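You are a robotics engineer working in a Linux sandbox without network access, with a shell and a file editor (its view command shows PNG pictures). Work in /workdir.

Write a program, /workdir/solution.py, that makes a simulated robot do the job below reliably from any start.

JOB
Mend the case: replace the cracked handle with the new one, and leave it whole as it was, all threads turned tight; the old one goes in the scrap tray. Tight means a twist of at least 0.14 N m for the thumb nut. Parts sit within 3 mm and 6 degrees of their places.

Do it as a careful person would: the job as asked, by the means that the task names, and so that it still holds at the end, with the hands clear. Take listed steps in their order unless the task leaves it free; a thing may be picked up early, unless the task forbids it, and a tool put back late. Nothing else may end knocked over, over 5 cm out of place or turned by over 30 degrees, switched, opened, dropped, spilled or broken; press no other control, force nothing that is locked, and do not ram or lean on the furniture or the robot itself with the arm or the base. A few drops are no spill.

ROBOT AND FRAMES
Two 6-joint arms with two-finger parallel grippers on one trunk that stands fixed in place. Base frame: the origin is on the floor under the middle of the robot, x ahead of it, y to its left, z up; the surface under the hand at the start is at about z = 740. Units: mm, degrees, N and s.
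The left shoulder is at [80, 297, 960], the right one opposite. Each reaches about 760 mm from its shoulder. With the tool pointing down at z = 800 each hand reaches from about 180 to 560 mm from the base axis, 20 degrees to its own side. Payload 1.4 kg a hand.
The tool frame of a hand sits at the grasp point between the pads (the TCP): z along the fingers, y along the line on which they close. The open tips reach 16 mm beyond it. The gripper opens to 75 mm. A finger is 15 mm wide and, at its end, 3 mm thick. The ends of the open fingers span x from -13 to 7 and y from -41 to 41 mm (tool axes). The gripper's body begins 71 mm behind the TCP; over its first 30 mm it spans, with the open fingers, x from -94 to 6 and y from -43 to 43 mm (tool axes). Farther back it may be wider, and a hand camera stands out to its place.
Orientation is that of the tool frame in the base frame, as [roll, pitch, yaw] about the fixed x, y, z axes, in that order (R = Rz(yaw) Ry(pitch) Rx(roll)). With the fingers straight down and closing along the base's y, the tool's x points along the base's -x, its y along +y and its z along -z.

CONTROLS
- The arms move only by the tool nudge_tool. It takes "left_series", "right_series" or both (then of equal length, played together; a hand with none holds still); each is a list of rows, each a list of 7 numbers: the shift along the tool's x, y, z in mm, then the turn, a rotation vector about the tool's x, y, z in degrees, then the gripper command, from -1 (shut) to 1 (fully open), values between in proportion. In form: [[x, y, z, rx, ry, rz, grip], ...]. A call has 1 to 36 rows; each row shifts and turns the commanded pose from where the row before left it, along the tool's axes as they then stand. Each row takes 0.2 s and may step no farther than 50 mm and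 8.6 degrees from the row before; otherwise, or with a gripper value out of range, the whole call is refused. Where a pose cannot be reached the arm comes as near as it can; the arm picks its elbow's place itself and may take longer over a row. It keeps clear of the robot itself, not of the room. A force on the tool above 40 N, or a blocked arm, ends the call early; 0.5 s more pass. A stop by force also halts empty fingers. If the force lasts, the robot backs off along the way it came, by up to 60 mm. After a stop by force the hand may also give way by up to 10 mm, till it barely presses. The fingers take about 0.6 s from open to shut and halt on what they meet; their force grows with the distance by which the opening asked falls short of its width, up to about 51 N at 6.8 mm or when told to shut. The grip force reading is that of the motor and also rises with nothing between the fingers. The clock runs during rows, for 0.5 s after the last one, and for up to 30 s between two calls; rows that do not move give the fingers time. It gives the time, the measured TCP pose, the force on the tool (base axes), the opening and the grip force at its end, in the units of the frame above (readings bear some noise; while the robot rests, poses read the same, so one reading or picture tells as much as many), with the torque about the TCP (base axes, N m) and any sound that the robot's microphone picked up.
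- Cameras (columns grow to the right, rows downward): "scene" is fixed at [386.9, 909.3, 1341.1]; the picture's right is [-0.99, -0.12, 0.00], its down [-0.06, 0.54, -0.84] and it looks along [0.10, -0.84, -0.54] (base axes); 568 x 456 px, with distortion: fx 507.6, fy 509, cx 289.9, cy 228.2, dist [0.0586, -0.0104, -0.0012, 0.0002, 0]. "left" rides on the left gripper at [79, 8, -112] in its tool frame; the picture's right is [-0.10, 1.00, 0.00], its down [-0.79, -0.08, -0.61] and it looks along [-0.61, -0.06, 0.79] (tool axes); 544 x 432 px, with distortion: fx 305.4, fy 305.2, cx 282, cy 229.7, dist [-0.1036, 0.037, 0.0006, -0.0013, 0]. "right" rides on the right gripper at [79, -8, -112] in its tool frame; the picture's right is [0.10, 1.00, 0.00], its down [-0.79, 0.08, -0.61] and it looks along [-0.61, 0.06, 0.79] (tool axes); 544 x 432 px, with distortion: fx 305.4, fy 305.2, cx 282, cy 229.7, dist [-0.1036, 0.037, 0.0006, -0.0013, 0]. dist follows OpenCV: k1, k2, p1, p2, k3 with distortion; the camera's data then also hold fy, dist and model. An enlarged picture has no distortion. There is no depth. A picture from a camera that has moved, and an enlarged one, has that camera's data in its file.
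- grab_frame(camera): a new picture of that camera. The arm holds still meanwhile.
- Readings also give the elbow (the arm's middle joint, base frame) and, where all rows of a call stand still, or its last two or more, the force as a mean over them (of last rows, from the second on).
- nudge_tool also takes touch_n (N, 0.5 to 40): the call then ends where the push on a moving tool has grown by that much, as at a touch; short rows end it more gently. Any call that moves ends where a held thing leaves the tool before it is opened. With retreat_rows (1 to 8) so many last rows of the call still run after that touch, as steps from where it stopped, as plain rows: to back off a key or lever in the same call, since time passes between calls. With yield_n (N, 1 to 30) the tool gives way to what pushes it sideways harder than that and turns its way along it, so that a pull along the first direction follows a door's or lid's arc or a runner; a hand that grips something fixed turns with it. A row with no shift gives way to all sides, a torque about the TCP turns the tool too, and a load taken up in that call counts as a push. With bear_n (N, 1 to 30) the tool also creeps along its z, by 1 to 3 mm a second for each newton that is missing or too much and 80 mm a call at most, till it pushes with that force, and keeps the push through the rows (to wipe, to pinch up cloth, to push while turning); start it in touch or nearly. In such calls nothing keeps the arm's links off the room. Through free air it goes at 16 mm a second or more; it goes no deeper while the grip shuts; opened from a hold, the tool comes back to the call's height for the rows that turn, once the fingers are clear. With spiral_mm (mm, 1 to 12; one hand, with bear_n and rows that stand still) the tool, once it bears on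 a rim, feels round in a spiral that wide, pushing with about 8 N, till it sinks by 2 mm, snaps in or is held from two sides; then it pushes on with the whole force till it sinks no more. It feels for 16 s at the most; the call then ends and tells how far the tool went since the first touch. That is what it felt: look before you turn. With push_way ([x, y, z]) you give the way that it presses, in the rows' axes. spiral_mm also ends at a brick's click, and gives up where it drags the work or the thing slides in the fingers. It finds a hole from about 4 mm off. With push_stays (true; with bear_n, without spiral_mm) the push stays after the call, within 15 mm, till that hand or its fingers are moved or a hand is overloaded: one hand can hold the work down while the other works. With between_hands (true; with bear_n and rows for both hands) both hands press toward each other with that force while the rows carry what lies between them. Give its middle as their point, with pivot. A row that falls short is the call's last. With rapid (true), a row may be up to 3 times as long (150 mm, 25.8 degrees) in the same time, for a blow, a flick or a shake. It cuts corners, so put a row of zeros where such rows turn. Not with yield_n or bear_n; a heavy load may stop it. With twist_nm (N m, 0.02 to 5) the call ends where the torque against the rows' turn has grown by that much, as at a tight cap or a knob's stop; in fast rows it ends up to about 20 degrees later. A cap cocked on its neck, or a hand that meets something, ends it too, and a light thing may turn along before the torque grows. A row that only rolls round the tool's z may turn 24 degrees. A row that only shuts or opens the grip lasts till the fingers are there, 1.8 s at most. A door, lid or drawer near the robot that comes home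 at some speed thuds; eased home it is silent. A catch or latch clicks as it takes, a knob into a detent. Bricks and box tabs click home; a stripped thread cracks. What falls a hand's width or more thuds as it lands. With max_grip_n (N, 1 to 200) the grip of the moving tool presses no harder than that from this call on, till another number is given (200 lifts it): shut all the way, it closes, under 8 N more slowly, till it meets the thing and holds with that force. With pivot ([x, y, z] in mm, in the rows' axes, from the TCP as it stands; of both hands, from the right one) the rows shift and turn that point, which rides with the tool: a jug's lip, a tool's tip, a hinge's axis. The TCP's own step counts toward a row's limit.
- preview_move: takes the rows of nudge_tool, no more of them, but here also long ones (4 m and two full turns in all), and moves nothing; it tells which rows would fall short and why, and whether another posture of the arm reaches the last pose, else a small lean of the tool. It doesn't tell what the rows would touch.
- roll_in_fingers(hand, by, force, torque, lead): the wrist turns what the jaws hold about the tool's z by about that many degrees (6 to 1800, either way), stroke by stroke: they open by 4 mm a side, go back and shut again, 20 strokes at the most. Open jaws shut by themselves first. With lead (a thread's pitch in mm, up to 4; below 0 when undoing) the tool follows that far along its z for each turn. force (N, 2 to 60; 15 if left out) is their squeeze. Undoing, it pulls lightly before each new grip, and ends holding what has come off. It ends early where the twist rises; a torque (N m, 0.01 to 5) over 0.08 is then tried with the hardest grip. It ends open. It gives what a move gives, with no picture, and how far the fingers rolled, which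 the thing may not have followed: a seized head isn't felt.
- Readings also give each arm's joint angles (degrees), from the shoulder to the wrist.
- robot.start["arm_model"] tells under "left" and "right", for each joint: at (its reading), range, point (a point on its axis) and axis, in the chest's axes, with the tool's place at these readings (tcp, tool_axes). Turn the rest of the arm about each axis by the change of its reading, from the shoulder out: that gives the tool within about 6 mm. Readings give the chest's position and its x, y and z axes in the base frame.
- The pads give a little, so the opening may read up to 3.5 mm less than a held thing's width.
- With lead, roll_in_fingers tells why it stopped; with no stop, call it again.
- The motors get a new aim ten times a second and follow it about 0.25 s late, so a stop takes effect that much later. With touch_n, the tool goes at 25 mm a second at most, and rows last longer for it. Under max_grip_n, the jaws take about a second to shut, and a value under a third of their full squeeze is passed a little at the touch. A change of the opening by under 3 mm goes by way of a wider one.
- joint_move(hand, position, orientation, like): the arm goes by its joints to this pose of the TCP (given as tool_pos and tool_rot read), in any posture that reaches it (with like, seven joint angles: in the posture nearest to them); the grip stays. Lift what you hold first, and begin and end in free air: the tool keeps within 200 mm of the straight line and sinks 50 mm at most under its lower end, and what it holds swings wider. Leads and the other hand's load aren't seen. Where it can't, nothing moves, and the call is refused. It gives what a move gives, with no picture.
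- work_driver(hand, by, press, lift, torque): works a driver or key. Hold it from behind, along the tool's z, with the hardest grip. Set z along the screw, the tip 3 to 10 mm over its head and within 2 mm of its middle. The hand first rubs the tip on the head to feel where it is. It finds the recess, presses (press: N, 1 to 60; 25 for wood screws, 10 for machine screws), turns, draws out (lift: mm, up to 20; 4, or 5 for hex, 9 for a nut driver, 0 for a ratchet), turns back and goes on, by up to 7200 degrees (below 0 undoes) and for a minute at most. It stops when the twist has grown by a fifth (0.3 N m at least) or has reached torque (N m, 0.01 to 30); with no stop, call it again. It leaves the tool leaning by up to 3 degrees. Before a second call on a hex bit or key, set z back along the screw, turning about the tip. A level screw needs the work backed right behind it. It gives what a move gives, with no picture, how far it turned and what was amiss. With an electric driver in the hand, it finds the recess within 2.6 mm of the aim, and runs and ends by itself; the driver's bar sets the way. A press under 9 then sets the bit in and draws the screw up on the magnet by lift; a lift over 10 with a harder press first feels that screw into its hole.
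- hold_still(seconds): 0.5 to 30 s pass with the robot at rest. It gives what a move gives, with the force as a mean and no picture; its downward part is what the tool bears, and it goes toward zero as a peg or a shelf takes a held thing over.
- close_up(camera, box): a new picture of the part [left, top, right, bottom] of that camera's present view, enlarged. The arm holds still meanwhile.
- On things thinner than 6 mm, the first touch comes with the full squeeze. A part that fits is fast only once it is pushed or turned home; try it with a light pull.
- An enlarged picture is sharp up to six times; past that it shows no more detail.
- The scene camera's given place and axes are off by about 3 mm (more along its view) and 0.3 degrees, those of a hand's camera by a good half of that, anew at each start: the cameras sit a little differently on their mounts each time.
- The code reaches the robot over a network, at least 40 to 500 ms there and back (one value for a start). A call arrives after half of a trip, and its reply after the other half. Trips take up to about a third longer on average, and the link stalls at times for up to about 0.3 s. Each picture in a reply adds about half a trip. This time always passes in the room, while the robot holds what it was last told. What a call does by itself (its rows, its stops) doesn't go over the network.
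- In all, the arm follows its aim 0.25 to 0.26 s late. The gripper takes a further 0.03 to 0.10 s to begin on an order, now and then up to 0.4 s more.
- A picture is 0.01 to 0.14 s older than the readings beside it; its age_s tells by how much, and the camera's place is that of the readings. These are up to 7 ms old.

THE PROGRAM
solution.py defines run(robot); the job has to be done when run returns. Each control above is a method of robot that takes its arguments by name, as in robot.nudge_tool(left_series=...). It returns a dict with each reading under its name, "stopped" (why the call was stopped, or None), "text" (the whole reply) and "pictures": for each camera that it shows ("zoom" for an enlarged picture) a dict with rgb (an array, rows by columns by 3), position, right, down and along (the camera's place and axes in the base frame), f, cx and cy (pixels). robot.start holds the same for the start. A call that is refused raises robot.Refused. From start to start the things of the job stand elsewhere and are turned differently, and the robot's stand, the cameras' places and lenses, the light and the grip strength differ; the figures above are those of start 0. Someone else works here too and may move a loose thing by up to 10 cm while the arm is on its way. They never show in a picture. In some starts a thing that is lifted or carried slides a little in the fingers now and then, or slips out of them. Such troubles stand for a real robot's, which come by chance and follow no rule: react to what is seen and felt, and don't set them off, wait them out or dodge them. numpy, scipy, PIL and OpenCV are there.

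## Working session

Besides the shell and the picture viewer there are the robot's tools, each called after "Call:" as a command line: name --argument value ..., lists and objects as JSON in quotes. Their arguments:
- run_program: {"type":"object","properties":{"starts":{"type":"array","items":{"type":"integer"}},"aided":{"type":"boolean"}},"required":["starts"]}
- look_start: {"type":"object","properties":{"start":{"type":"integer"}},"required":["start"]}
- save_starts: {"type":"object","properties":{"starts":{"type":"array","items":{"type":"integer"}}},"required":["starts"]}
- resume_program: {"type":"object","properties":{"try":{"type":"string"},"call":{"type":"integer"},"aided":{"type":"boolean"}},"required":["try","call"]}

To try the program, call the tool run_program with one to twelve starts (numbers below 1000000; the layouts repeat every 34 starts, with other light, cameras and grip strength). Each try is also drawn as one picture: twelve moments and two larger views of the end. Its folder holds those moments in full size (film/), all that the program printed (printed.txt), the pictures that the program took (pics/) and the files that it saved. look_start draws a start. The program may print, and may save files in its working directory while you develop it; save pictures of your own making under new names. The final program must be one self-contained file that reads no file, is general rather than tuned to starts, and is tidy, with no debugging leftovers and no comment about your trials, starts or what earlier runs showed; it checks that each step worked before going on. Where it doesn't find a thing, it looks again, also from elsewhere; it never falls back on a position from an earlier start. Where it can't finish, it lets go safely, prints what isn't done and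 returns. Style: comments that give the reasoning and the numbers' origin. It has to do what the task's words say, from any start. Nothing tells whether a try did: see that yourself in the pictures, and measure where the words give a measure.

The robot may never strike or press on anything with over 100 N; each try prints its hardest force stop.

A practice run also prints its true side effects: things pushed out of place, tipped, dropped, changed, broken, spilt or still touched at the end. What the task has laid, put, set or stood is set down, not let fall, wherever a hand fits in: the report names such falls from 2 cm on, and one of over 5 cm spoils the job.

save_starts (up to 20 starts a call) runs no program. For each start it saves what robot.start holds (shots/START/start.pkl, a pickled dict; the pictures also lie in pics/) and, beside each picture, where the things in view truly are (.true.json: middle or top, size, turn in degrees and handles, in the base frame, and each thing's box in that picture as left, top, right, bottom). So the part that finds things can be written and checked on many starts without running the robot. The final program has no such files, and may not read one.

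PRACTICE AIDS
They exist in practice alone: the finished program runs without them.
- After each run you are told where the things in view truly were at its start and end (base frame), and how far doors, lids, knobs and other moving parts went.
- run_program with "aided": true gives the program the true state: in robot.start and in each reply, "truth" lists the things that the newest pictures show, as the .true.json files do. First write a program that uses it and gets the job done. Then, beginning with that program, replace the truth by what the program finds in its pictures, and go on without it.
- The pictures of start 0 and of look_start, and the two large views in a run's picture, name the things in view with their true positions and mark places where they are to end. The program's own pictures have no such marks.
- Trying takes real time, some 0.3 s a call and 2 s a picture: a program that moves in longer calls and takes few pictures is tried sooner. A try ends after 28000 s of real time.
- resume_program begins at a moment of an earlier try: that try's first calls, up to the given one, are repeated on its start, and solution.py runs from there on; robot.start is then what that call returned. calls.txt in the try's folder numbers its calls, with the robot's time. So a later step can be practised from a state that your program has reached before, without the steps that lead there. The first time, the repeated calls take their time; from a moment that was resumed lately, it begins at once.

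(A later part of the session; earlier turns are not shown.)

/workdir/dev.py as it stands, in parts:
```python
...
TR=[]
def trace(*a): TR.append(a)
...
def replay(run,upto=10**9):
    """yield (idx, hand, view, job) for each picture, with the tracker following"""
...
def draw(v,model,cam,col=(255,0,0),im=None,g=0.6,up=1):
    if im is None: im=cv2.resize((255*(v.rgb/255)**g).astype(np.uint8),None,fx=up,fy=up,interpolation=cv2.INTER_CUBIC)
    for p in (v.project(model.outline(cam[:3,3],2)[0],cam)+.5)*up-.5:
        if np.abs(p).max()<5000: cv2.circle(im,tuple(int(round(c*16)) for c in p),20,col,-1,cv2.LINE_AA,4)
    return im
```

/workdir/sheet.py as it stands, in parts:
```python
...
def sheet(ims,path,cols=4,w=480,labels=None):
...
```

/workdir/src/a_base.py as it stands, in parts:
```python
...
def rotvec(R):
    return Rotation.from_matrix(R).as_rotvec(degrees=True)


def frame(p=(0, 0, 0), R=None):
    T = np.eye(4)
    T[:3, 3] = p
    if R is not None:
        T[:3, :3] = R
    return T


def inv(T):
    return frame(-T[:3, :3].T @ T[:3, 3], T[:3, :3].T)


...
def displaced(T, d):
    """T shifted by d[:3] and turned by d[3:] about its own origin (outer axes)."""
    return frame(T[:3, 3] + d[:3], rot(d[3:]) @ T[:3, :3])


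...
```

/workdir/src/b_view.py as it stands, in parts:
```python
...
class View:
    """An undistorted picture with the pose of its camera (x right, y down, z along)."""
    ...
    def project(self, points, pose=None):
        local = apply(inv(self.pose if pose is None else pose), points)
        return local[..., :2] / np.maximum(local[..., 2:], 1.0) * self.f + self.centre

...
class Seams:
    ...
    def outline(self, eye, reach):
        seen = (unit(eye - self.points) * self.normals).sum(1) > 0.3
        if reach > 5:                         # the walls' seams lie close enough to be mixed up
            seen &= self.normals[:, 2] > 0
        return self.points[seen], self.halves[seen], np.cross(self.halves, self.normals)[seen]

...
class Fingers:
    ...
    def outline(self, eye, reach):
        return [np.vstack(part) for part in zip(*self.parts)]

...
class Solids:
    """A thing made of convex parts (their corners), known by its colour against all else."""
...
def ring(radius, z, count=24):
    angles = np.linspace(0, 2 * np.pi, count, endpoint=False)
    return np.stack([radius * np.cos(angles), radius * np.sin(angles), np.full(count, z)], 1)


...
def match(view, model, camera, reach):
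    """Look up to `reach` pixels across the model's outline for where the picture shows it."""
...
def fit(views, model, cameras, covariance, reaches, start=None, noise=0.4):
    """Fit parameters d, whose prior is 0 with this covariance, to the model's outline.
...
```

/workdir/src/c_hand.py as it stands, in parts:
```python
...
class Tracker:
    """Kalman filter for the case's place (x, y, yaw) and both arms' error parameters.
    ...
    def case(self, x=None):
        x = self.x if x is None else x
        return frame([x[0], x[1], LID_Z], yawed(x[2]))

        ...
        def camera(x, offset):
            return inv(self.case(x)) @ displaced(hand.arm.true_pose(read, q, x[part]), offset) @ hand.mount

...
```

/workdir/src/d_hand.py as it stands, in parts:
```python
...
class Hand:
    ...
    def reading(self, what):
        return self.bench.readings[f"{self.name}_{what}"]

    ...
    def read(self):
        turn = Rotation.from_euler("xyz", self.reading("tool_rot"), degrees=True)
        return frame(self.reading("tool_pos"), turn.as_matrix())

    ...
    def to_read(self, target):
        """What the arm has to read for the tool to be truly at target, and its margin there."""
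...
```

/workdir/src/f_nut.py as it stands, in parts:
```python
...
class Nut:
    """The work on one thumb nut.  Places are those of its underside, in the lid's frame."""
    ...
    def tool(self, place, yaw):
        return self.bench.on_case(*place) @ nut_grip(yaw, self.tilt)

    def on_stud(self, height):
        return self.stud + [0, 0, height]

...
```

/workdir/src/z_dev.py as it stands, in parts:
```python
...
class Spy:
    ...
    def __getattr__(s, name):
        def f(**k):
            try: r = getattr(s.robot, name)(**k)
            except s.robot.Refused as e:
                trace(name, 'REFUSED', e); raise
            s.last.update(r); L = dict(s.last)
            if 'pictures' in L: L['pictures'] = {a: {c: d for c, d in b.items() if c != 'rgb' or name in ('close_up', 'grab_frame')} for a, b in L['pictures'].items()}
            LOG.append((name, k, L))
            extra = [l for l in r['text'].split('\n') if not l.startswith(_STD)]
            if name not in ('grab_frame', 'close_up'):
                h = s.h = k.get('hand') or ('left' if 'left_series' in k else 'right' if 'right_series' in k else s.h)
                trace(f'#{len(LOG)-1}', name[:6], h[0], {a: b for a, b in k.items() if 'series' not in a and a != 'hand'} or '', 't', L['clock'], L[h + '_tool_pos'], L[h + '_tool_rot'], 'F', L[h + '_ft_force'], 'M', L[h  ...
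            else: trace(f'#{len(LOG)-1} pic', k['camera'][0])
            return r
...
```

```bash
cd /workdir && for s in 34 42; do echo "=== $s"; grep -E '^(>>|==|   nut)' runs/014_start$s/trace.txt | tail -12 | cut -c1-220; echo ...; tail -42 runs/014_start$s/trace.txt | cut -c1-220; done; cat sheet.py
```

```text
=== 34
>> pull 14 0.08585698307893708 18.6
>> undo 13.0 True 18.7 [('th', [515.0, 250.0, 859.0], -81.0, 0), ('th', [515.0, 50.0, 853.0], -90.0, 0)]
>> pull 14 5.688293955382537 18.7
>> pull 6 12.610490197513759 18.7
   nut [ -1.45 101.5   26.82] [-0.15 -0.8   0.17] 21
   nut [-41.53 102.65   6.46] [-0.14  0.04  0.23] 21
   nut [-38.7  102.13   0.04] [3.3  2.13 0.04] 12
>> parked [-38.7  102.13   0.04] [('th', [475.0, 253.0, 847.0], 180.0, 0), ('th', [515.0, 50.0, 853.0], -90.0, 0)]
>> plan right thumb nut left (20, np.float64(-98.99724674420654), np.float64(41.002753255793465))
   nut [  0.7  -97.21   9.43] [0.7  2.79 2.23] 34
   nut [  0.76 -97.42   9.33] [0.76 2.58 2.13] 34
   nut [  1.21 -98.04   9.11] [1.21 1.96 1.91] 32
...
#90 nudge_ l  t 157.4 [472.1, 253.5, 860.0] [179.7, 10.2, 172.0] F [1.7, -1.0, 1.3] M 0.02 gap 18.7 50.9  
#91 nudge_ l  t 158.4 [472.0, 253.4, 859.6] [179.6, 10.2, 171.7] F [1.0, 0.6, 1.7] M -0.01 gap 33.8 0.1  
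#92 nudge_ l  t 159.7 [469.6, 254.0, 878.3] [179.7, 9.3, 171.7] F [-0.5, -0.3, -0.7] M -0.02 gap 33.8 0.0  
#93 pic l
   seams 32 True [32, 32, 32, 32] 0 [511.82 149.96   0.04] [ 0.07 -0.46  0.39 -0.03  0.07 -0.17]
#94 pic l
   nut [-38.7  102.13   0.04] [3.3  2.13 0.04] 12
>> parked [-38.7  102.13   0.04] [('th', [475.0, 253.0, 847.0], 180.0, 0), ('th', [515.0, 50.0, 853.0], -90.0, 0)]
>> plan right thumb nut left (20, np.float64(-98.99724674420654), np.float64(41.002753255793465))
#95 nudge_ l  t 161.9 [469.0, 255.9, 918.0] [179.7, 8.9, 171.7] F [-4.5, -0.8, -1.7] M 0.02 gap 33.8 0.1  
#96 nudge_ l  t 163.8 [507.8, 53.5, 936.9] [179.4, 20.8, 148.0] F [-9.1, 5.9, -4.2] M -0.02 gap 33.8 0.0  
#97 pic l
   seams 33 True [33, 33, 33, 33] 0 [511.62 149.71   0.05] [-0.3   0.97 -0.56  0.11 -0.02  0.05]
#98 nudge_ l  t 165.3 [507.0, 53.9, 956.3] [179.4, 20.8, 148.0] F [0.2, -0.3, -0.4] M -0.02 gap 33.8 0.0  
#99 nudge_ l  t 167.8 [516.1, 51.0, 889.3] [178.5, 20.4, 77.3] F [-6.5, 2.5, -1.7] M 0.06 gap 33.8 0.1  
#100 pic l
   seams 30 True [30, 30, 30, 30] 0 [512.46 149.66   0.15] [-0.53 -0.47 -0.49 -0.01 -0.04 -0.07]
#101 pic l
   nut [  0.7  -97.21   9.43] [0.7  2.79 2.23] 34
#102 nudge_ l  t 169.3 [518.0, 54.2, 890.1] [178.9, 20.3, 77.7] F [-6.4, 2.9, -0.6] M -0.03 gap 33.8 0.0  
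#103 nudge_ l  t 170.6 [515.8, 56.2, 863.5] [179.9, 20.0, 78.0] F [0.8, -0.2, -0.1] M 0.03 gap 33.8 0.0  
#104 pic l
   seams 23 False [23, 23, 0, 0] 0 [512.78 149.56   0.22] [-0.47 -0.19 -0.77  0.12 -0.03 -0.09]
#105 nudge_ l  t 172.4 [521.3, 53.8, 892.7] [177.8, 20.5, 77.4] F [-7.5, 2.2, -1.4] M 0.02 gap 33.8 0.1  
#106 pic l
   seams 32 True [32, 32, 31, 31] 0 [512.84 149.52   0.23] [-0.15 -0.21 -0.3   0.04  0.01 -0.07]
#107 pic l
   nut [  0.76 -97.42   9.33] [0.76 2.58 2.13] 34
#108 nudge_ l  t 173.7 [516.9, 55.0, 884.8] [179.6, 20.3, 78.2] F [6.8, -3.5, 0.4] M 0.0 gap 33.8 0.2  
#109 nudge_ l  t 174.5 [519.0, 53.2, 891.7] [178.7, 20.5, 77.8] F [-2.1, 1.6, 0.1] M 0.0 gap 33.8 0.1  
#110 nudge_ l  t 175.8 [515.7, 54.8, 865.3] [179.5, 20.3, 78.1] F [6.4, -3.4, 1.1] M -0.04 gap 33.8 0.1  
#111 pic l
   seams 22 False [22, 22, 0, 0] 0 [512.83 149.43   0.22] [-0.04  0.02 -0.84  0.16 -0.03  0.02]
#112 nudge_ l  t 177.6 [517.2, 52.3, 894.1] [178.0, 21.0, 77.3] F [-6.4, 3.2, -0.2] M 0.0 gap 33.8 0.1  
#113 pic l
   seams 29 True [29, 30, 30, 30] 0 [512.59 149.31   0.19] [ 0.68  0.62  0.16  0.16 -0.04  0.06]
#114 pic l
   nut [  1.21 -98.04   9.11] [1.21 1.96 1.91] 32
#115 nudge_ l  t 179.0 [518.3, 52.8, 886.5] [179.1, 20.5, 77.9] F [-4.6, 2.7, -0.7] M -0.02 gap 33.8 0.0  
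#116 nudge_ l  t 180.5 [517.6, 51.9, 866.7] [179.6, 20.6, 78.0] F [-9.5, 3.1, -1.1] M 0.01 gap 33.8 0.0  
#117 pic l
   seams 22 False [22, 22, 0, 0] 0 [512.2  149.35   0.14] [ 0.9   0.13  0.58  0.08 -0.05 -0.  ]
=== 42
>> undo 13.0 True 18.9 [('th', [424.0, 48.0, 847.0], -155.0, 0), ('th', [465.0, -150.0, 857.0], 65.0, 0)]
>> pull 14 0.030823683577335004 18.9
>> undo 13.0 True 18.9 [('th', [424.0, 48.0, 847.0], -155.0, 0), ('th', [465.0, -150.0, 858.0], -96.0, 0)]
>> pull 14 0.09298028917204704 18.9
>> undo 13.0 True 18.3 [('th', [424.0, 48.0, 847.0], -155.0, 0), ('th', [465.0, -150.0, 858.0], 104.0, 0)]
>> pull 14 0.07607036827797842 18.3
>> undo 13.0 True 18.9 [('th', [424.0, 48.0, 847.0], -155.0, 0), ('th', [465.0, -150.0, 859.0], -55.0, 1)]
>> pull 14 7.3178627800705875 18.9
   nut [  -1.64 -100.28   21.52] [-0.35 -0.75 -1.65] 7
   nut [  -1.54 -100.38   21.55] [-0.29 -0.85 -1.6 ] 6
   nut [ -42. -100.    0.] [0. 0. 0.] 0
>> parked None [('th', [424.0, 48.0, 847.0], -155.0, 0), ('th', [465.0, -150.0, 859.0], -55.0, 0)]
...
   seams 47 True [47, 47, 47, 47] 0 [453.34 -59.94  -1.3 ] [ 1.23  1.14 -1.05  0.21  0.09 -0.01]
>> pull 14 0.09298028917204704 18.9
#148 nudge_ r  t 266.8 [463.6, -148.6, 877.0] [-176.0, 11.3, -63.8] F [-1.5, -0.4, 1.4] M -0.02 gap 18.9 55.8  
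#149 nudge_ r {'rapid': True} t 271.1 [467.7, -145.6, 876.7] [175.5, 7.6, 95.1] F [-0.4, 0.4, 1.3] M 0.04 gap 33.9 0.0  
#150 pic r
   seams 31 True [31, 31, 31, 31] 0 [453.32 -59.95  -1.35] [ 0.09  0.    0.14 -0.05 -0.03  0.08]
#151 nudge_ r {'rapid': True, 'max_grip_n': 200} t 275.8 [461.9, -147.0, 876.2] [-176.0, 12.1, -63.8] F [-5.7, -1.4, 0.2] M -0.06 gap 18.3 56.3  
>> undo 13.0 True 18.3 [('th', [424.0, 48.0, 847.0], -155.0, 0), ('th', [465.0, -150.0, 858.0], 104.0, 0)]
#152 pic r
   seams 46 True [46, 46, 46, 46] 0 [453.3  -59.96  -1.35] [ 0.23  0.26  0.    0.32  0.23 -0.26]
#153 nudge_ r  t 277.5 [461.4, -148.0, 877.4] [-176.4, 12.2, -63.9] F [-3.9, -1.4, -5.1] M 0.03 gap 18.3 55.8  
#154 pic r
   seams 48 True [48, 48, 48, 48] 0 [453.29 -59.97  -1.34] [ 0.76  1.16 -1.21  0.27  0.11 -0.09]
>> pull 14 0.07607036827797842 18.3
#155 nudge_ r  t 279.0 [462.9, -147.5, 876.2] [-176.1, 12.1, -63.8] F [1.3, 1.0, 2.6] M 0.01 gap 18.3 56.0  
#156 nudge_ r {'rapid': True} t 283.4 [467.1, -145.5, 877.1] [175.5, 7.8, 95.4] F [1.0, -0.2, 0.4] M 0.05 gap 34.2 0.0  
#157 pic r
   seams 27 True [27, 27, 27, 27] 0 [453.19 -59.67  -1.32] [ 0.17 -0.53 -0.27 -0.06  0.08 -0.07]
#158 nudge_ r  t 284.6 [466.8, -144.9, 876.7] [175.7, 7.8, 95.1] F [-2.2, -1.0, -0.6] M 0.01 gap 34.2 0.0  
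#159 nudge_ r {'rapid': True, 'max_grip_n': 200} t 288.9 [463.0, -147.4, 877.6] [-175.5, 12.1, -63.5] F [4.0, 1.4, 2.4] M -0.06 gap 18.9 56.6  
>> undo 13.0 True 18.9 [('th', [424.0, 48.0, 847.0], -155.0, 0), ('th', [465.0, -150.0, 859.0], -55.0, 1)]
#160 pic r
   seams 47 True [47, 47, 47, 47] 0 [453.18 -59.71  -1.33] [-0.76  1.07 -0.23  0.16  0.39 -0.03]
#161 nudge_ r  t 290.6 [461.3, -149.0, 884.9] [-176.4, 11.6, -63.5] F [-4.5, -1.5, -1.0] M 0.06 gap 18.9 55.8  
#162 pic r
   seams 47 True [47, 47, 47, 47] 0 [453.17 -59.72  -1.33] [ 0.6   0.83 -0.44  0.38  0.17 -0.07]
>> pull 14 7.3178627800705875 18.9
#163 pic r
   seams 47 True [47, 47, 47, 47] 0 [453.11 -59.76  -1.3 ] [ 0.19  0.33 -0.17  0.15  0.01 -0.06]
#164 pic r
   nut [  -1.64 -100.28   21.52] [-0.35 -0.75 -1.65] 7
#165 pic r
   seams 47 True [47, 47, 47, 47] 0 [453.05 -59.77  -1.29] [ 0.14  0.21 -0.17  0.1   0.02 -0.05]
#166 pic r
   nut [  -1.54 -100.38   21.55] [-0.29 -0.85 -1.6 ] 6
#167 nudge_ r  t 293.4 [461.8, -148.7, 885.3] [-176.2, 11.7, -63.4] F [0.5, -0.6, -0.3] M 0.01 gap 33.5 0.0  
#168 nudge_ r  t 294.7 [461.0, -148.7, 910.8] [-176.5, 11.7, -63.5] F [-0.5, 0.4, -0.6] M 0.0 gap 33.5 0.0  
#169 pic r
   seams 53 True [53, 53, 53, 53] 0 [453.02 -59.75  -1.29] [-0.16 -0.36 -0.65 -0.05  0.05 -0.05]
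#170 pic r
   nut [ -42. -100.    0.] [0. 0. 0.] 0
>> parked None [('th', [424.0, 48.0, 847.0], -155.0, 0), ('th', [465.0, -150.0, 859.0], -55.0, 0)]
import pickle,sys,numpy as np,cv2
def pics(run):
    L=pickle.load(open(f'{run}/log.pkl','rb')); out=[]
    for i,(n,k,r) in enumerate(L):
        if n in('grab_frame','close_up'):
            out.append((i,n,k['camera'],list(r['pictures'].values())[0],r))
    return out
def sheet(ims,path,cols=4,w=480,labels=None):
    T=[]
    for j,im in enumerate(ims):
        t=cv2.resize(np.ascontiguousarray(im),(w,int(w*0.8)),interpolation=cv2.INTER_AREA)
        if labels: cv2.putText(t,str(labels[j]),(5,22),0,0.7,(255,255,0),2)
        T.append(t)
    while len(T)%cols: T.append(T[0]*0)
    cv2.imwrite(path,np.vstack([np.hstack(T[i:i+cols]) for i in range(0,len(T),cols)])[:,:,::-1])
```

```bash
cd /workdir && cat > t7.py <<'E'
from dev import *
run=sys.argv[1]; want=[int(a) for a in sys.argv[2:]]
ims=[];lab=[]
for i,h,v,j in replay(run,max(want)+1):
    if i in want:
        im=draw(v,Tracker.SEAMS,inv(j.tracker.case())@v.pose,g=0.7)
        ims.append(im);lab.append(i)
sheet(ims,'v/a.png',cols=3,w=544,labels=lab)
E
python t7.py runs/014_start42 163 164 166 && cp v/a.png v/a42.png; python t7.py runs/014_start48 135 144 145 147 153 154 157 && cp v/a.png v/a48.png
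```

```text
(no output)
```

View /workdir/v/a42.png

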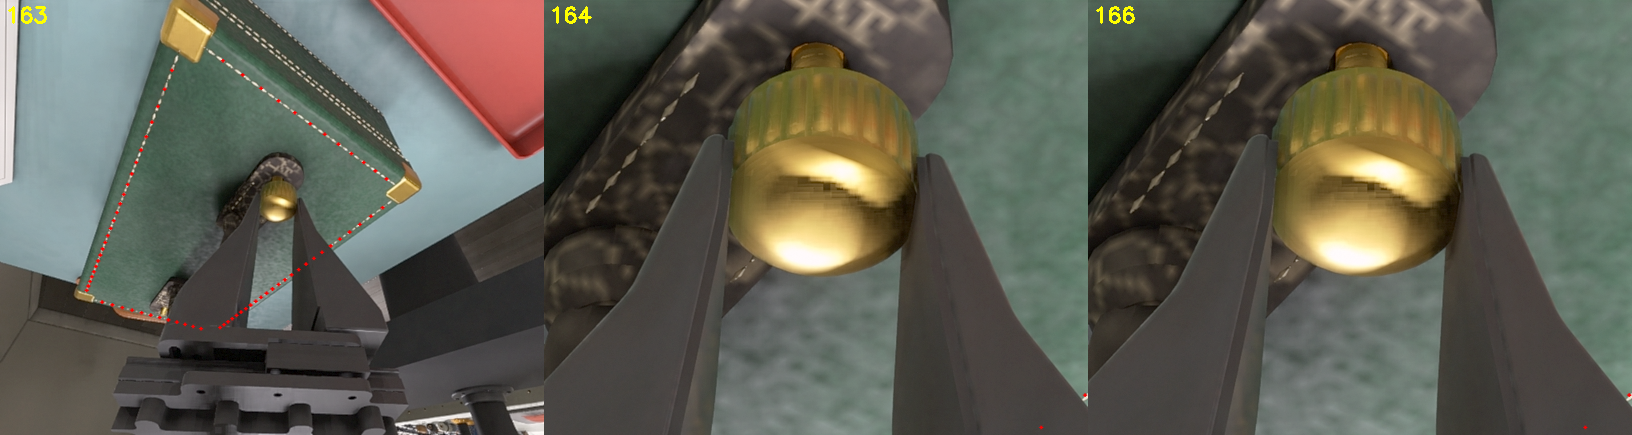

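View /workdir/v/a48.png

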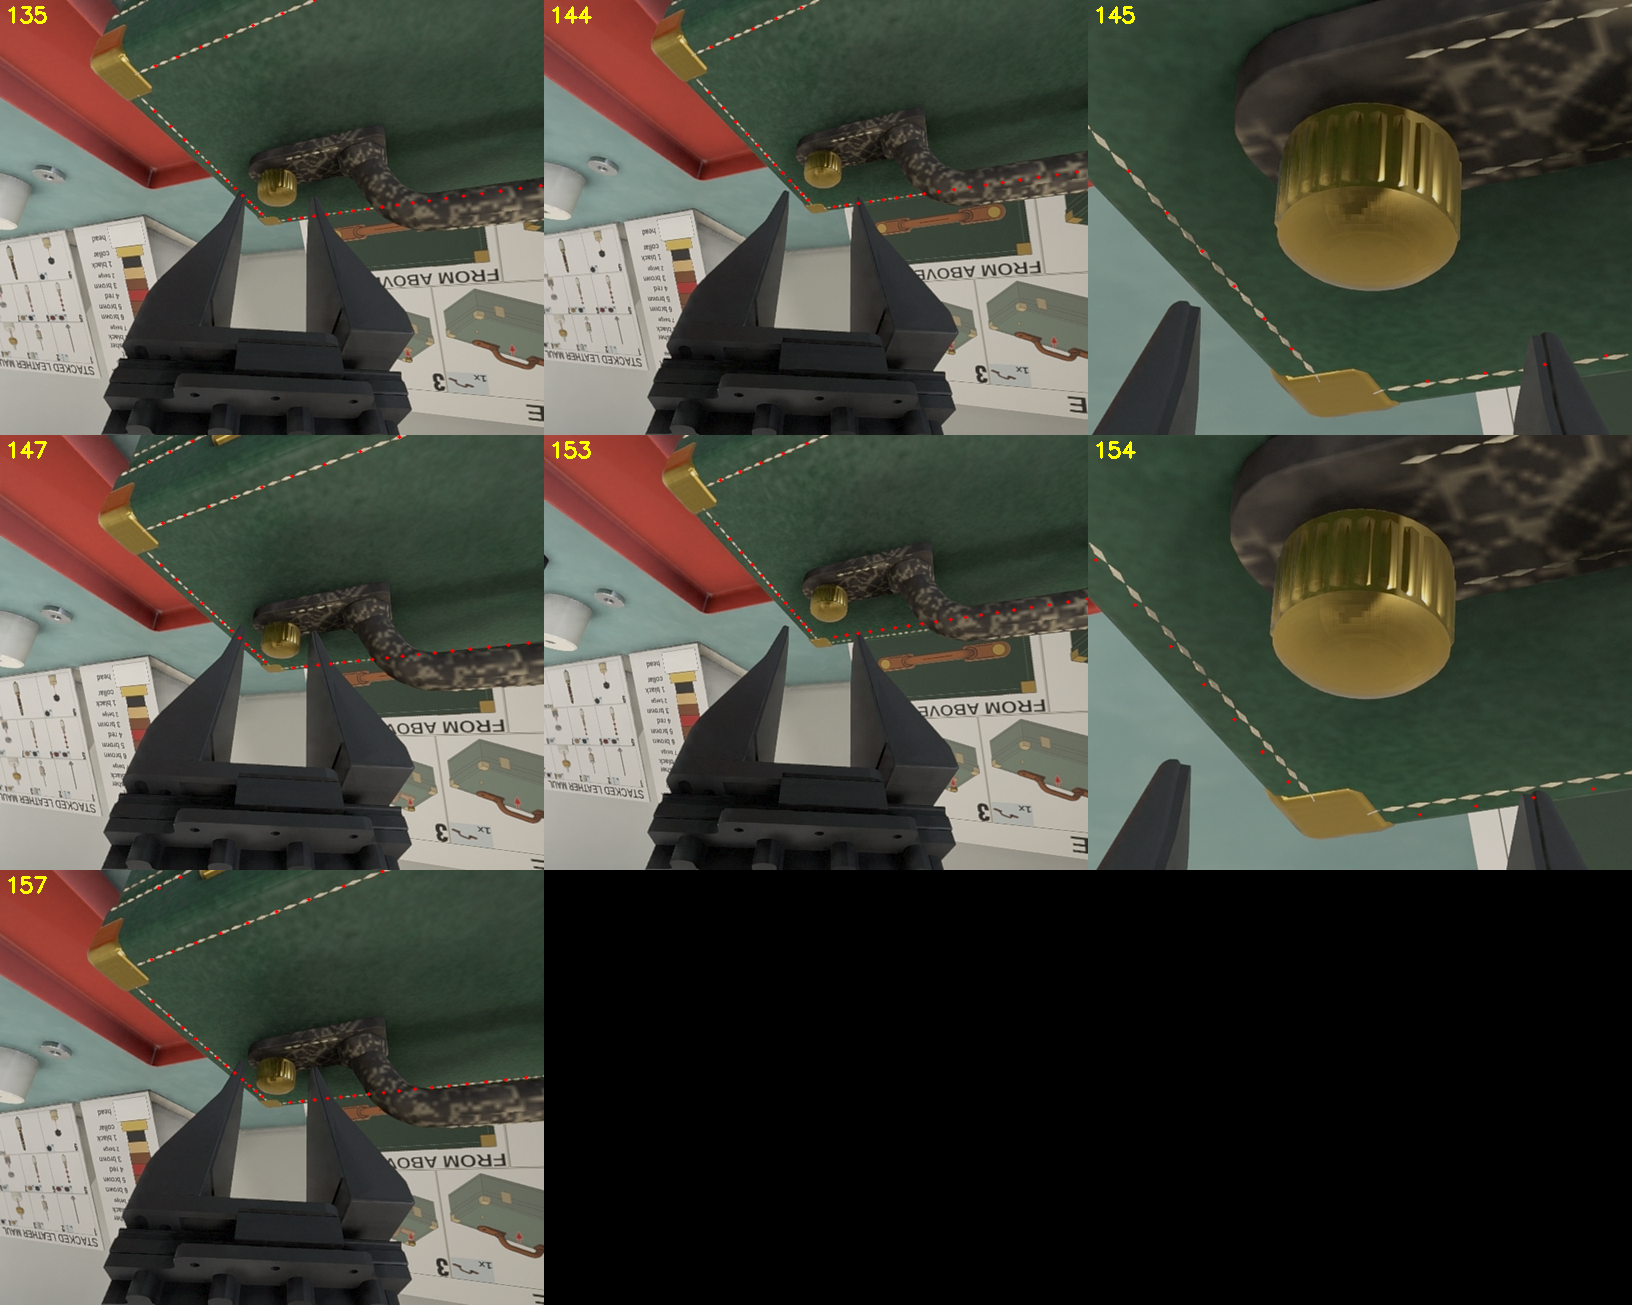

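```bash
cd /workdir && cat > t8.py <<'E'
from dev import *
import re
out=[]
for s in (36,48,34,42):
    run=f'runs/014_start{s}'
    lines=open(run+'/trace.txt').read().split('\n'); nuts={}
    for a,b in zip(lines,lines[1:]):
        if b.startswith('   nut'):
            v=[float(x) for x in re.findall(r'-?\d+\.?\d*',b)]
            nuts[int(a.split()[0][1:])]=(np.array(v[:3]),np.array(v[3:6]),v[6])
    for i,h,v,j in replay(run):
        if i in nuts:
            out.append(dict(s=s,i=i,pic=dict(rgb=v.rgb.astype(np.uint8),f=v.f,cx=v.centre[0],cy=v.centre[1]),cam=inv(j.tracker.case())@v.pose,place=nuts[i][0],d=nuts[i][1],n=nuts[i][2],gap=h.gap))
pickle.dump(out,open('nutpics.pkl','wb')); print(len(out))
for o in out: print(o['s'],o['i'],o['place'],o['n'],o['gap'])
E
time python t8.py
```

```text
43
36 10 [  1.17 100.51   8.17] 27.0 33.4
36 79 [-1.66 99.86 22.9 ] 21.0 18.4
36 84 [-40.65 100.2    5.04] 24.0 18.4
36 90 [-38.91  99.     0.04] 13.0 33.5
36 101 [ -0.59 -98.03   9.89] 31.0 33.9
36 169 [  3.05 -99.98  24.18] 20.0 18.7
36 174 [-41.64 -99.03   8.98] 22.0 18.7
36 181 [-39.83 -98.99   0.04] 12.0 33.7
36 244 [-40.78 100.25   3.81] 31.0 33.8
36 253 [-0.01 99.71 28.07] 12.0 18.4
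36 269 [-0.88 97.83 15.16] 17.0 33.7
36 275 [-0.89 97.93 15.14] 17.0 33.7
36 281 [-0.84 97.64 15.28] 18.0 33.7
36 293 [-0.87 97.9  14.6 ] 18.0 33.8
36 304 [-0.93 98.01 13.98] 21.0 33.6
36 310 [-0.9  97.86 14.11] 20.0 33.6
36 321 [-0.92 97.96 13.43] 21.0 33.9
36 335 [-0.95 97.95 12.42] 18.0 33.9
36 350 [-0.94 97.94 11.33] 17.0 33.9
36 355 [-0.92 97.8  11.45] 17.0 33.9
36 361 [-0.95 97.81 11.6 ] 16.0 33.9
48 10 [  0.45 100.57   7.73] 25.0 34.1
48 60 [-2.46 99.86 21.84] 17.0 18.6
48 65 [-42.94 102.84   5.3 ] 23.0 18.6
48 71 [-40.96 102.45   0.1 ] 19.0 34.1
48 82 [ -2.37 -98.45   8.7 ] 27.0 33.7
48 145 [ -2.83 -98.1   12.46] 26.0 34.0
48 154 [ -7.46 -96.89  12.93] 28.0 33.9
34 10 [  1.08 101.31   9.4 ] 27.0 34.1
34 83 [ -1.45 101.5   26.82] 21.0 18.7
34 88 [-41.53 102.65   6.46] 21.0 18.7
34 94 [-38.7  102.13   0.04] 12.0 33.8
34 101 [  0.7  -97.21   9.43] 34.0 33.8
34 107 [  0.76 -97.42   9.33] 34.0 33.8
34 114 [  1.21 -98.04   9.11] 32.0 33.8
42 10 [  1.32 101.07   9.45] 29.0 33.9
42 79 [-2.8  99.79 24.2 ] 25.0 18.7
42 84 [-44.05 100.47   7.14] 24.0 18.7
42 91 [-40.67  97.51   0.04] 11.0 33.8
42 102 [ -0.28 -98.23   9.36] 31.0 33.2
42 164 [  -1.64 -100.28   21.52] 7.0 18.9
42 166 [  -1.54 -100.38   21.55] 6.0 18.9
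42 170 [ -42. -100.    0.] 0.0 33.5
real	1m0.208s
user	1m25.791s
sys	0m5.022s
```

```bash
cd /workdir && cat > t9.py <<'E'
from dev import *
D=pickle.load(open('nutpics.pkl','rb'))
def model(p):
    r,hc,r1,h1,r2,h2,top=p
    return Solids([np.vstack([ring(a,z,48) for a,z in [(r,0),(r,hc),(r1,h1),(r2,h2),(1,top)]])],brassiness,0.25,2.0)
def one(o,M,noise=1.5):
    v=View(o['pic'],o['cam']); pl=o['place']
    d,_,found=fit([v],M,lambda d:[frame(-pl-d)@v.pose],np.diag([5,5,5])**2.,(30,12,6),noise=noise)
    return v,pl+d,found
if __name__=='__main__':
    ims=[];lab=[]
    M=model([10.2,10.3,8.3,12,5,13.4,14])
    for o in D[::3][:15]:
        v,pl,found=one(o,M)
        cam=frame(-pl)@v.pose
        im=draw(v,M,cam,g=0.7)
        pts,pix,ac=match(v,M,cam,8)
        for p in pix: cv2.circle(im,tuple(int(round(c*16)) for c in p),20,(0,0,255),-1,cv2.LINE_AA,4)
        c=v.project(np.array([[0,0,7.]]),cam)[0].astype(int); im=np.pad(im,((150,150),(150,150),(0,0)))[c[1]+150-120:c[1]+150+120,c[0]:c[0]+300]
        ims.append(im); lab.append(f"{o['s']}/{o['i']} {len(found)}/{len(M.outline(cam[:3,3],3)[0])}")
        print(o['s'],o['i'],o['place'],pl,len(found))
    sheet(ims,'v/a.png',cols=5,w=375,labels=lab)
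E
python t9.py
```

```text
36 10 [  1.17 100.51   8.17] [-0.5  98.73  4.84] 50
36 90 [-38.91  99.     0.04] [-38.88  98.94   0.42] 55
36 174 [-41.64 -99.03   8.98] [-40.   -97.98   6.68] 37
36 253 [-0.01 99.71 28.07] [-0.17 99.78 27.99] 21
36 281 [-0.84 97.64 15.28] [ 0.04 99.62 12.26] 33
36 310 [-0.9  97.86 14.11] [ 0.06 99.95 10.94] 38
36 350 [-0.94 97.94 11.33] [  0.   100.11   8.07] 34
48 10 [  0.45 100.57   7.73] [-0.46 98.61  4.98] 46
48 71 [-40.96 102.45   0.1 ] [-40.81 101.96  -0.13] 50
48 154 [ -7.46 -96.89  12.93] [ -5.55 -97.82  11.3 ] 48
34 88 [-41.53 102.65   6.46] [-39.5  102.36   4.12] 38
34 107 [  0.76 -97.42   9.33] [  0.2  -99.74   7.04] 56
42 79 [-2.8  99.79 24.2 ] [ -2.01 101.65  21.85] 38
42 102 [ -0.28 -98.23   9.36] [   0.27 -100.62    6.06] 57
42 170 [ -42. -100.    0.] [ -42. -100.    0.] 0
```

View /workdir/v/a.png

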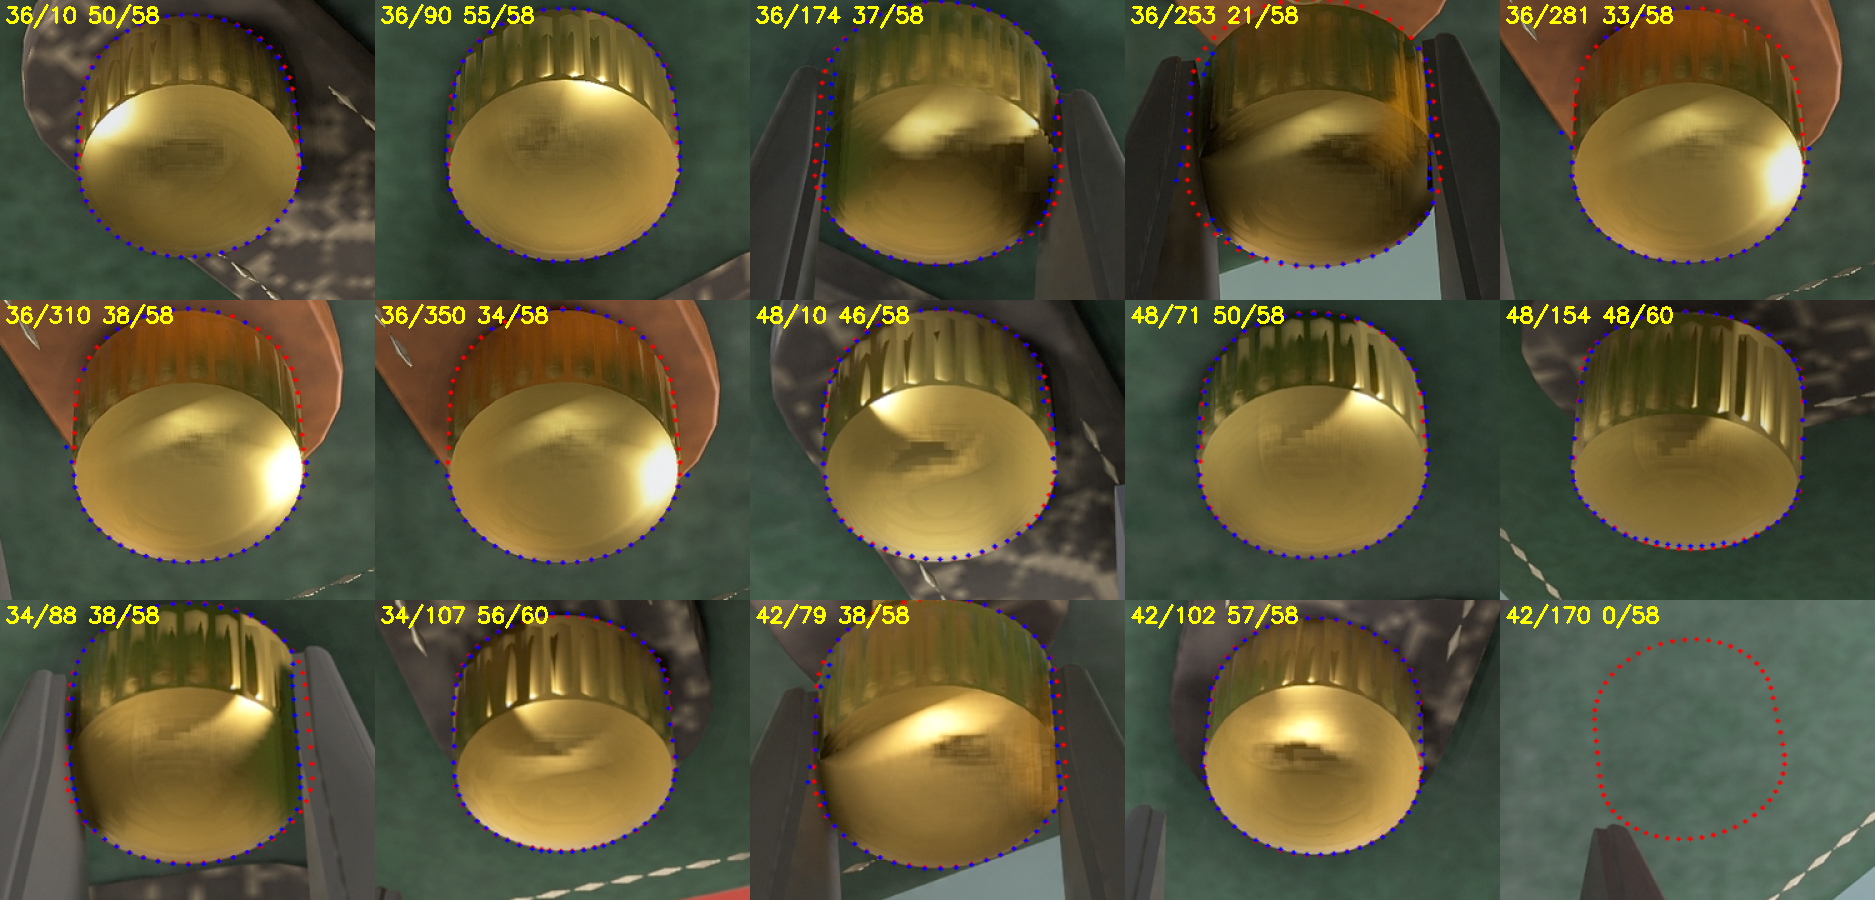

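```bash
cd /workdir && cat > t10.py <<'E'
from dev import *
run='runs/014_start48'
for i,h,v,j in replay(run):
    if i>72 and v.seams is not None and h.name=='right':
        n=Nut(j,-1); n.tilt=30
        lo,hi=[h.to_read(n.tool(n.on_stud(10),y)) for y in (-26+0,94)]
        print(i,TR[-1][1:4],j.tracker.x[:3],'lo',lo[0][:3,3],round(lo[1]),'hi',hi[0][:3,3],round(hi[1]),h.q)
E
python t10.py; grep -E '^>> plan' runs/014_start48/trace.txt; sed -n '/^#8[0-9] /p;/^#9[0-5] /p' runs/014_start48/trace.txt | cut -c1-200
```

```text
76 (np.int64(68), np.True_, [68, 68]) [518.   103.73   0.79] lo [519.04  23.13 872.68] 12 hi [531.01  11.31 874.57] 6 [ 41.2  14.8  70.9  78.6 103.   39.7]
78 (np.int64(50), np.True_, [0, 50, 48, 49]) [510.55  94.09  -0.95] lo [506.92  21.23 881.79] 23 hi [520.28   6.69 883.13] 26 [34.1 45.3 53.3 46.9 88.8 -2.5]
81 (np.int64(22), np.True_, [17, 17, 22, 22]) [509.61  95.62  -0.91] lo [505.26  22.84 883.63] 25 hi [519.39   8.07 884.57] 26 [ 39.9  58.   38.1  65.7 117.   60.3]
85 (np.int64(28), np.True_, [16, 28, 30, 30]) [507.9   96.11  -0.83] lo [502.95  22.9  883.29] 26 hi [517.93   8.29 883.71] 26 [ 40.8  56.8  45.   60.1 117.6  60.8]
90 (np.int64(22), np.True_, [22, 22, 22, 22]) [507.51  96.04  -0.85] lo [502.34  22.88 882.  ] 26 hi [517.48   8.36 882.53] 26 [ 40.5  53.9  49.   57.3 117.2  60.2]
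95 (np.int64(20), np.True_, [20, 20, 20, 20]) [507.26  96.15  -0.85] lo [501.94  23.01 882.56] 26 hi [517.18   8.52 883.07] 26 [ 40.6  54.5  47.9  58.2 117.5  60.4]
100 (np.int64(22), np.True_, [10, 10, 22, 22]) [506.29  96.08  -0.79] lo [501.41  22.91 881.07] 26 hi [516.7    8.46 881.57] 26 [ 40.6  53.7  49.1  57.2 117.4  60.2]
104 (np.int64(21), np.True_, [21, 21, 21, 21]) [506.97  95.72  -0.84] lo [502.5   22.56 882.07] 26 hi [517.76   8.1  882.64] 26 [ 40.7  54.5  47.6  58.4 117.4  60.2]
108 (np.int64(22), np.True_, [22, 22, 20, 21]) [507.26  95.15  -0.89] lo [502.85  21.86 881.84] 26 hi [518.1    7.41 882.45] 26 [ 40.5  54.7  47.   58.7 117.4  60.2]
113 (np.int64(23), np.True_, [23, 23, 23, 23]) [507.32  95.09  -0.92] lo [502.65  22.1  882.04] 26 hi [517.91   7.66 882.67] 26 [ 40.3  54.4  47.9  58.3 117.2  60.2]
119 (np.int64(21), np.True_, [21, 21, 21, 21]) [507.33  95.1   -0.91] lo [502.76  22.23 882.2 ] 26 hi [518.02   7.8  882.81] 26 [ 40.6  54.5  47.5  58.6 117.7  60.3]
124 (np.int64(22), np.True_, [22, 22, 22, 22]) [507.61  94.83  -0.93] lo [503.84  21.36 883.13] 25 hi [519.06   6.9  883.72] 26 [ 40.3  54.3  47.5  58.6 117.7  60.2]
129 (np.int64(23), np.True_, [23, 23, 22, 22]) [507.52  95.01  -0.93] lo [502.41  22.66 881.65] 26 hi [517.67   8.21 882.25] 27 [ 40.4  54.4  47.1  59.1 117.8  60.5]
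135 (np.int64(21), np.True_, [21, 21, 21, 21]) [507.44  95.07  -0.93] lo [502.27  22.73 880.9 ] 26 hi [517.56   8.28 881.55] 26 [ 40.6  53.9  48.2  58.  117.4  60.1]
144 (np.int64(22), np.True_, [22, 22, 22, 22]) [507.72  94.99  -0.92] lo [504.02  21.7  883.31] 26 hi [519.31   7.3  883.86] 26 [ 40.7  56.   40.6  64.6 117.6  60.6]
147 (np.int64(25), np.True_, [20, 20, 25, 25]) [507.59  96.69  -1.04] lo [502.37  23.99 883.96] 24 hi [517.63   9.55 884.6 ] 25 [ 40.8  55.4  46.7  59.7 117.7  60.8]
153 (np.int64(17), np.True_, [0, 0, 0, 17]) [513.92  95.74  -1.09] lo [509.96  22.43 883.24] 22 hi [525.19   7.99 883.9 ] 23 [ 40.8  57.1  37.   66.9 117.9  60.8]
157 (np.int64(19), np.True_, [11, 19, 21, 21]) [509.3   94.5   -0.93] lo [504.25  21.1  882.83] 26 hi [519.53   6.69 883.34] 26 [ 40.8  56.5  45.1  60.3 118.2  61.3]
>> plan left thumb nut left (10, np.float64(-112.20351826908183), np.float64(87.79648173091817))
>> plan right thumb nut right (30, np.float64(-27.059926583642707), np.float64(92.9400734163573))
#80 nudge_ r  t 149.3 [506.9, 20.0, 899.0] [176.1, 32.0, 154.1] F [-7.9, -7.6, -2.4] M 0.04 gap 33.7 0.0  
#81 pic r
#82 pic r
#83 nudge_ r  t 150.6 [503.7, 24.8, 898.4] [175.9, 32.5, 154.3] F [-0.2, -1.6, -0.8] M 0.01 gap 33.7 0.1  
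#84 nudge_ r  t 151.8 [501.8, 24.7, 879.0] [176.3, 32.3, 154.4] F [7.6, 6.6, 1.7] M 0.05 gap 33.7 0.0  
#85 pic r
#86 nudge_ r  t 152.9 [501.2, 23.5, 879.6] [175.8, 32.7, 154.2] F [-2.2, -3.0, -0.3] M 0.03 gap 33.7 0.1  
#87 nudge_ r  t 153.7 [502.2, 25.0, 882.3] [175.1, 32.9, 153.8] F [9.0, 8.1, 2.0] M -0.04 gap 33.7 0.0  
#88 nudge_ r {'rapid': True, 'max_grip_n': 200} t 156.7 [519.7, 10.2, 884.8] [-170.3, 32.1, -78.9] F [-4.4, -1.9, 0.0] M -0.1 gap 18.3 52.5  
#89 nudge_ r {'rapid': True} t 159.8 [502.7, 22.8, 886.8] [174.5, 32.8, 153.8] F [-6.0, -6.6, -1.7] M 0.09 gap 34.5 0.1  
#90 pic r
#91 nudge_ r  t 160.9 [503.1, 24.3, 884.5] [175.2, 32.8, 154.0] F [-0.4, 0.7, 0.3] M -0.01 gap 34.5 0.2  
#92 nudge_ r  t 161.7 [502.8, 23.0, 882.6] [175.7, 32.8, 154.1] F [-2.4, -1.5, -0.6] M -0.02 gap 34.5 0.0  
#93 nudge_ r {'rapid': True, 'max_grip_n': 200} t 164.8 [518.7, 10.5, 883.5] [-170.6, 32.7, -79.1] F [-7.9, -4.6, -4.0] M -0.1 gap 18.3 52.2  
#94 nudge_ r {'rapid': True} t 167.9 [502.1, 23.0, 886.3] [175.0, 32.9, 153.9] F [1.5, 0.5, 0.0] M 0.06 gap 33.3 0.1  
#95 pic r
```

```bash
cd /workdir && cat > t11.py <<'E'
from dev import *
run='runs/014_start48'; ims=[]
om=Tracker.measure
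cur=[0]
def m(self,hand,view,slack,play,reaches,place=None):
    r=om(self,hand,view,slack,play,reaches,place)
    if cur[0] in (145,147):
        pts,pix,ac=match(view,self.SEAMS,r.camera,2)
        print(cur[0],slack,r.count,r.bare,len(pts),r.camera[:3,3],rotvec(r.camera[:3,:3]))
        im=draw(view,self.SEAMS,r.camera,up=2)
        for p in (pix+.5)*2-.5: cv2.circle(im,tuple(int(round(c*16)) for c in p),30,(0,0,255),-1,cv2.LINE_AA,4)
        ims.append(im[:520,200:1088])
    return r
Tracker.measure=m
for i,h,v,j in replay(run,154): cur[0]=i
cv2.imwrite('v/a.png',np.vstack([np.hstack([ims[0],ims[3]]),np.hstack([ims[4],ims[7]])])[:,:,::-1])
E
python t11.py
```

```text
145 0 20 0 26 [-123.37  -45.15   86.53] [95.43 66.89 40.8 ]
145 0 20 0 26 [-123.38  -45.15   86.53] [95.43 66.89 40.8 ]
145 3 25 0 25 [-122.98  -47.63   85.  ] [95.44 66.87 41.34]
145 8 25 0 25 [-122.99  -48.11   84.98] [95.52 66.87 41.48]
147 0 0 9 11 [-119.71  -44.45  114.34] [95.06 66.83 42.09]
147 0 0 9 11 [-119.71  -44.45  114.34] [95.06 66.83 42.09]
147 3 0 10 11 [-119.36  -44.5   114.43] [95.08 66.9  42.06]
147 8 17 0 17 [-126.71  -44.55  114.77] [95.47 66.88 41.7 ]
```

View /workdir/v/a.png

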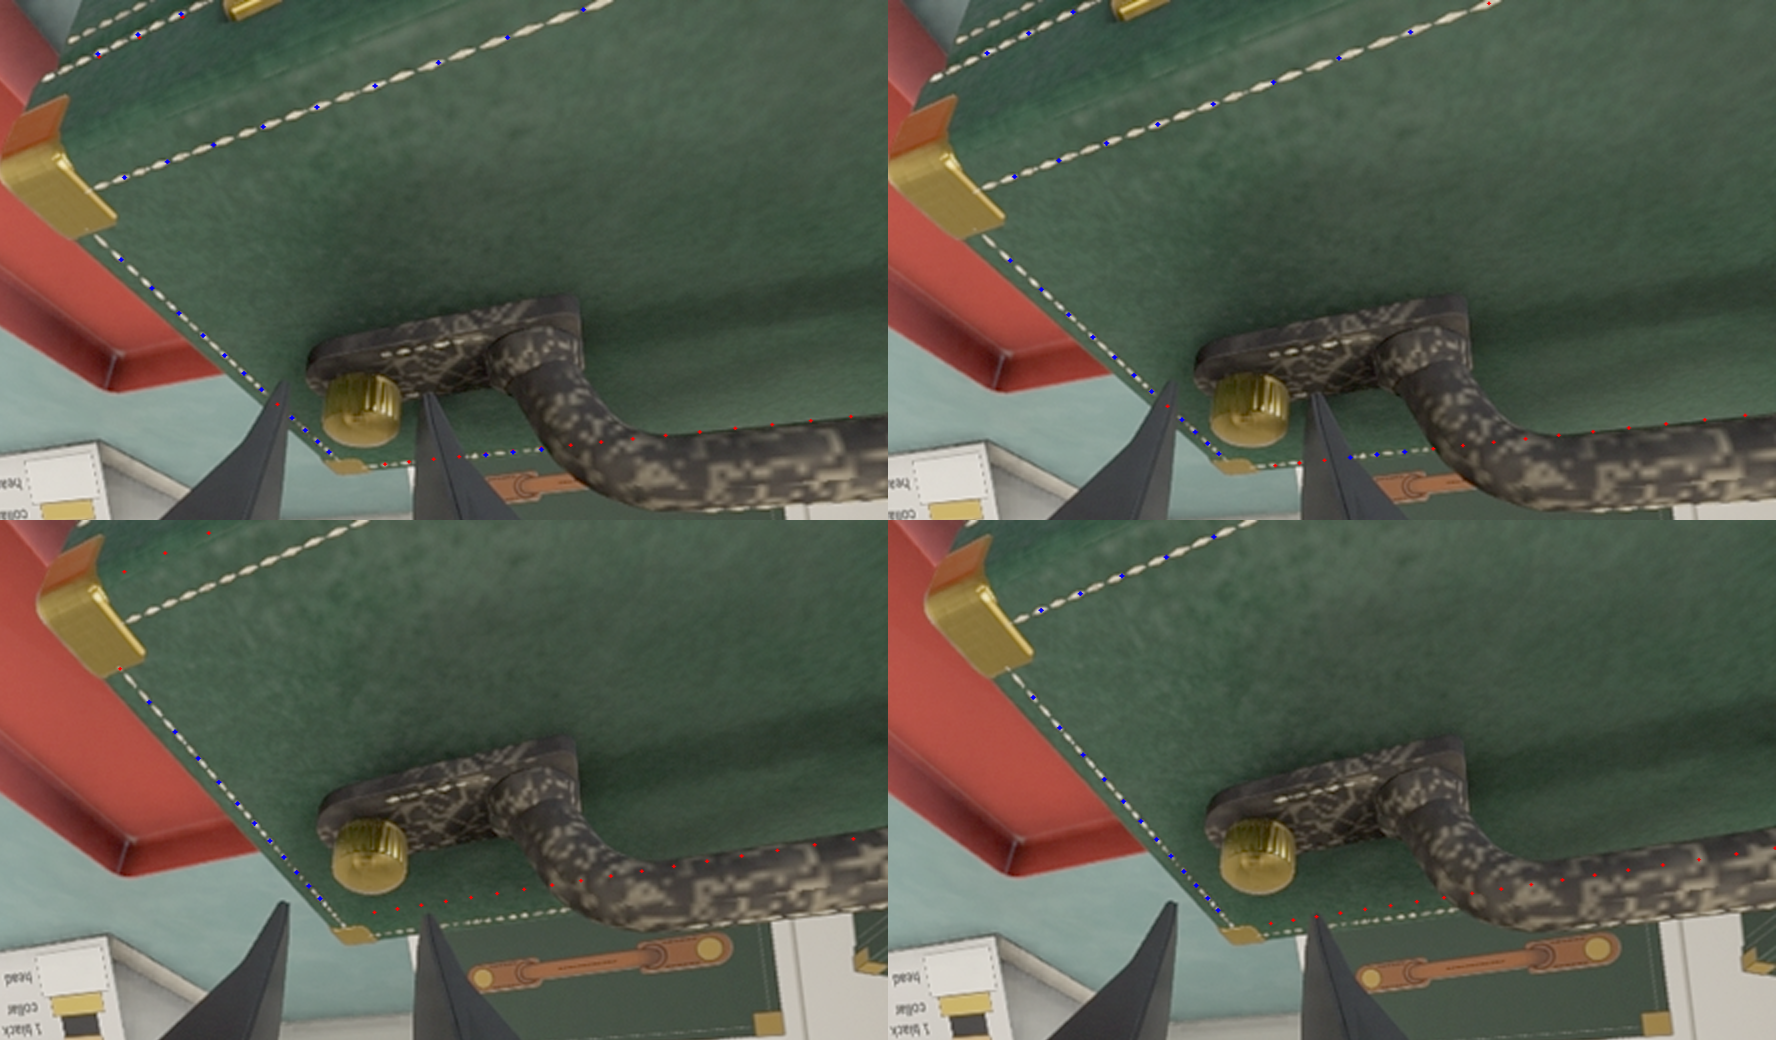

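```bash
cd /workdir && cat > t12.py <<'E'
from dev import *
from multiprocessing import Pool
def job(s):
    run=f'runs/014_start{s}'; out=[]
    for i,h,v,j in replay(run):
        if v.seams is None: continue
        t=[t for t in j.readings.get('truth',[]) if t['name']=='case' or 'case' in t['name']]
        prior=inv(j.tracker.case())@v.pose
        d,after,found=fit([v],Tracker.SEAMS,lambda d:[displaced(prior,d)],np.diag([6,6,6,2,2,2.])**2,(20,8,4,2))
        out.append(dict(s=s,i=i,h=h.name,q=h.q,read=h.read,cam=displaced(prior,d),after=after,n=len(found),mount=h.mount,gap=h.gap,F=h.reading('ft_force'),case=t[0] if t else None,arm=h.arm,est=j.tracker.case()))
    return out
with Pool(4) as p: R=sum(p.map(job,(36,48,34,42)),[])
for r in R: r['arm']=vars(r['arm'])
pickle.dump(R,open('looks.pkl','wb')); print(len(R),R[0]['case'])
E
nproc; time OMP_NUM_THREADS=1 python t12.py
```

```text
2
251 {'name': 'case', 'centre': [413.0, 0.0, 796.0], 'size': [290.0, 163.0, 112.0], 'yaw': -90.0, 'tilt': 0, 'foot_top_z': [740.0, 852.0]}
real	0m39.087s
user	0m56.460s
sys	0m5.170s
```

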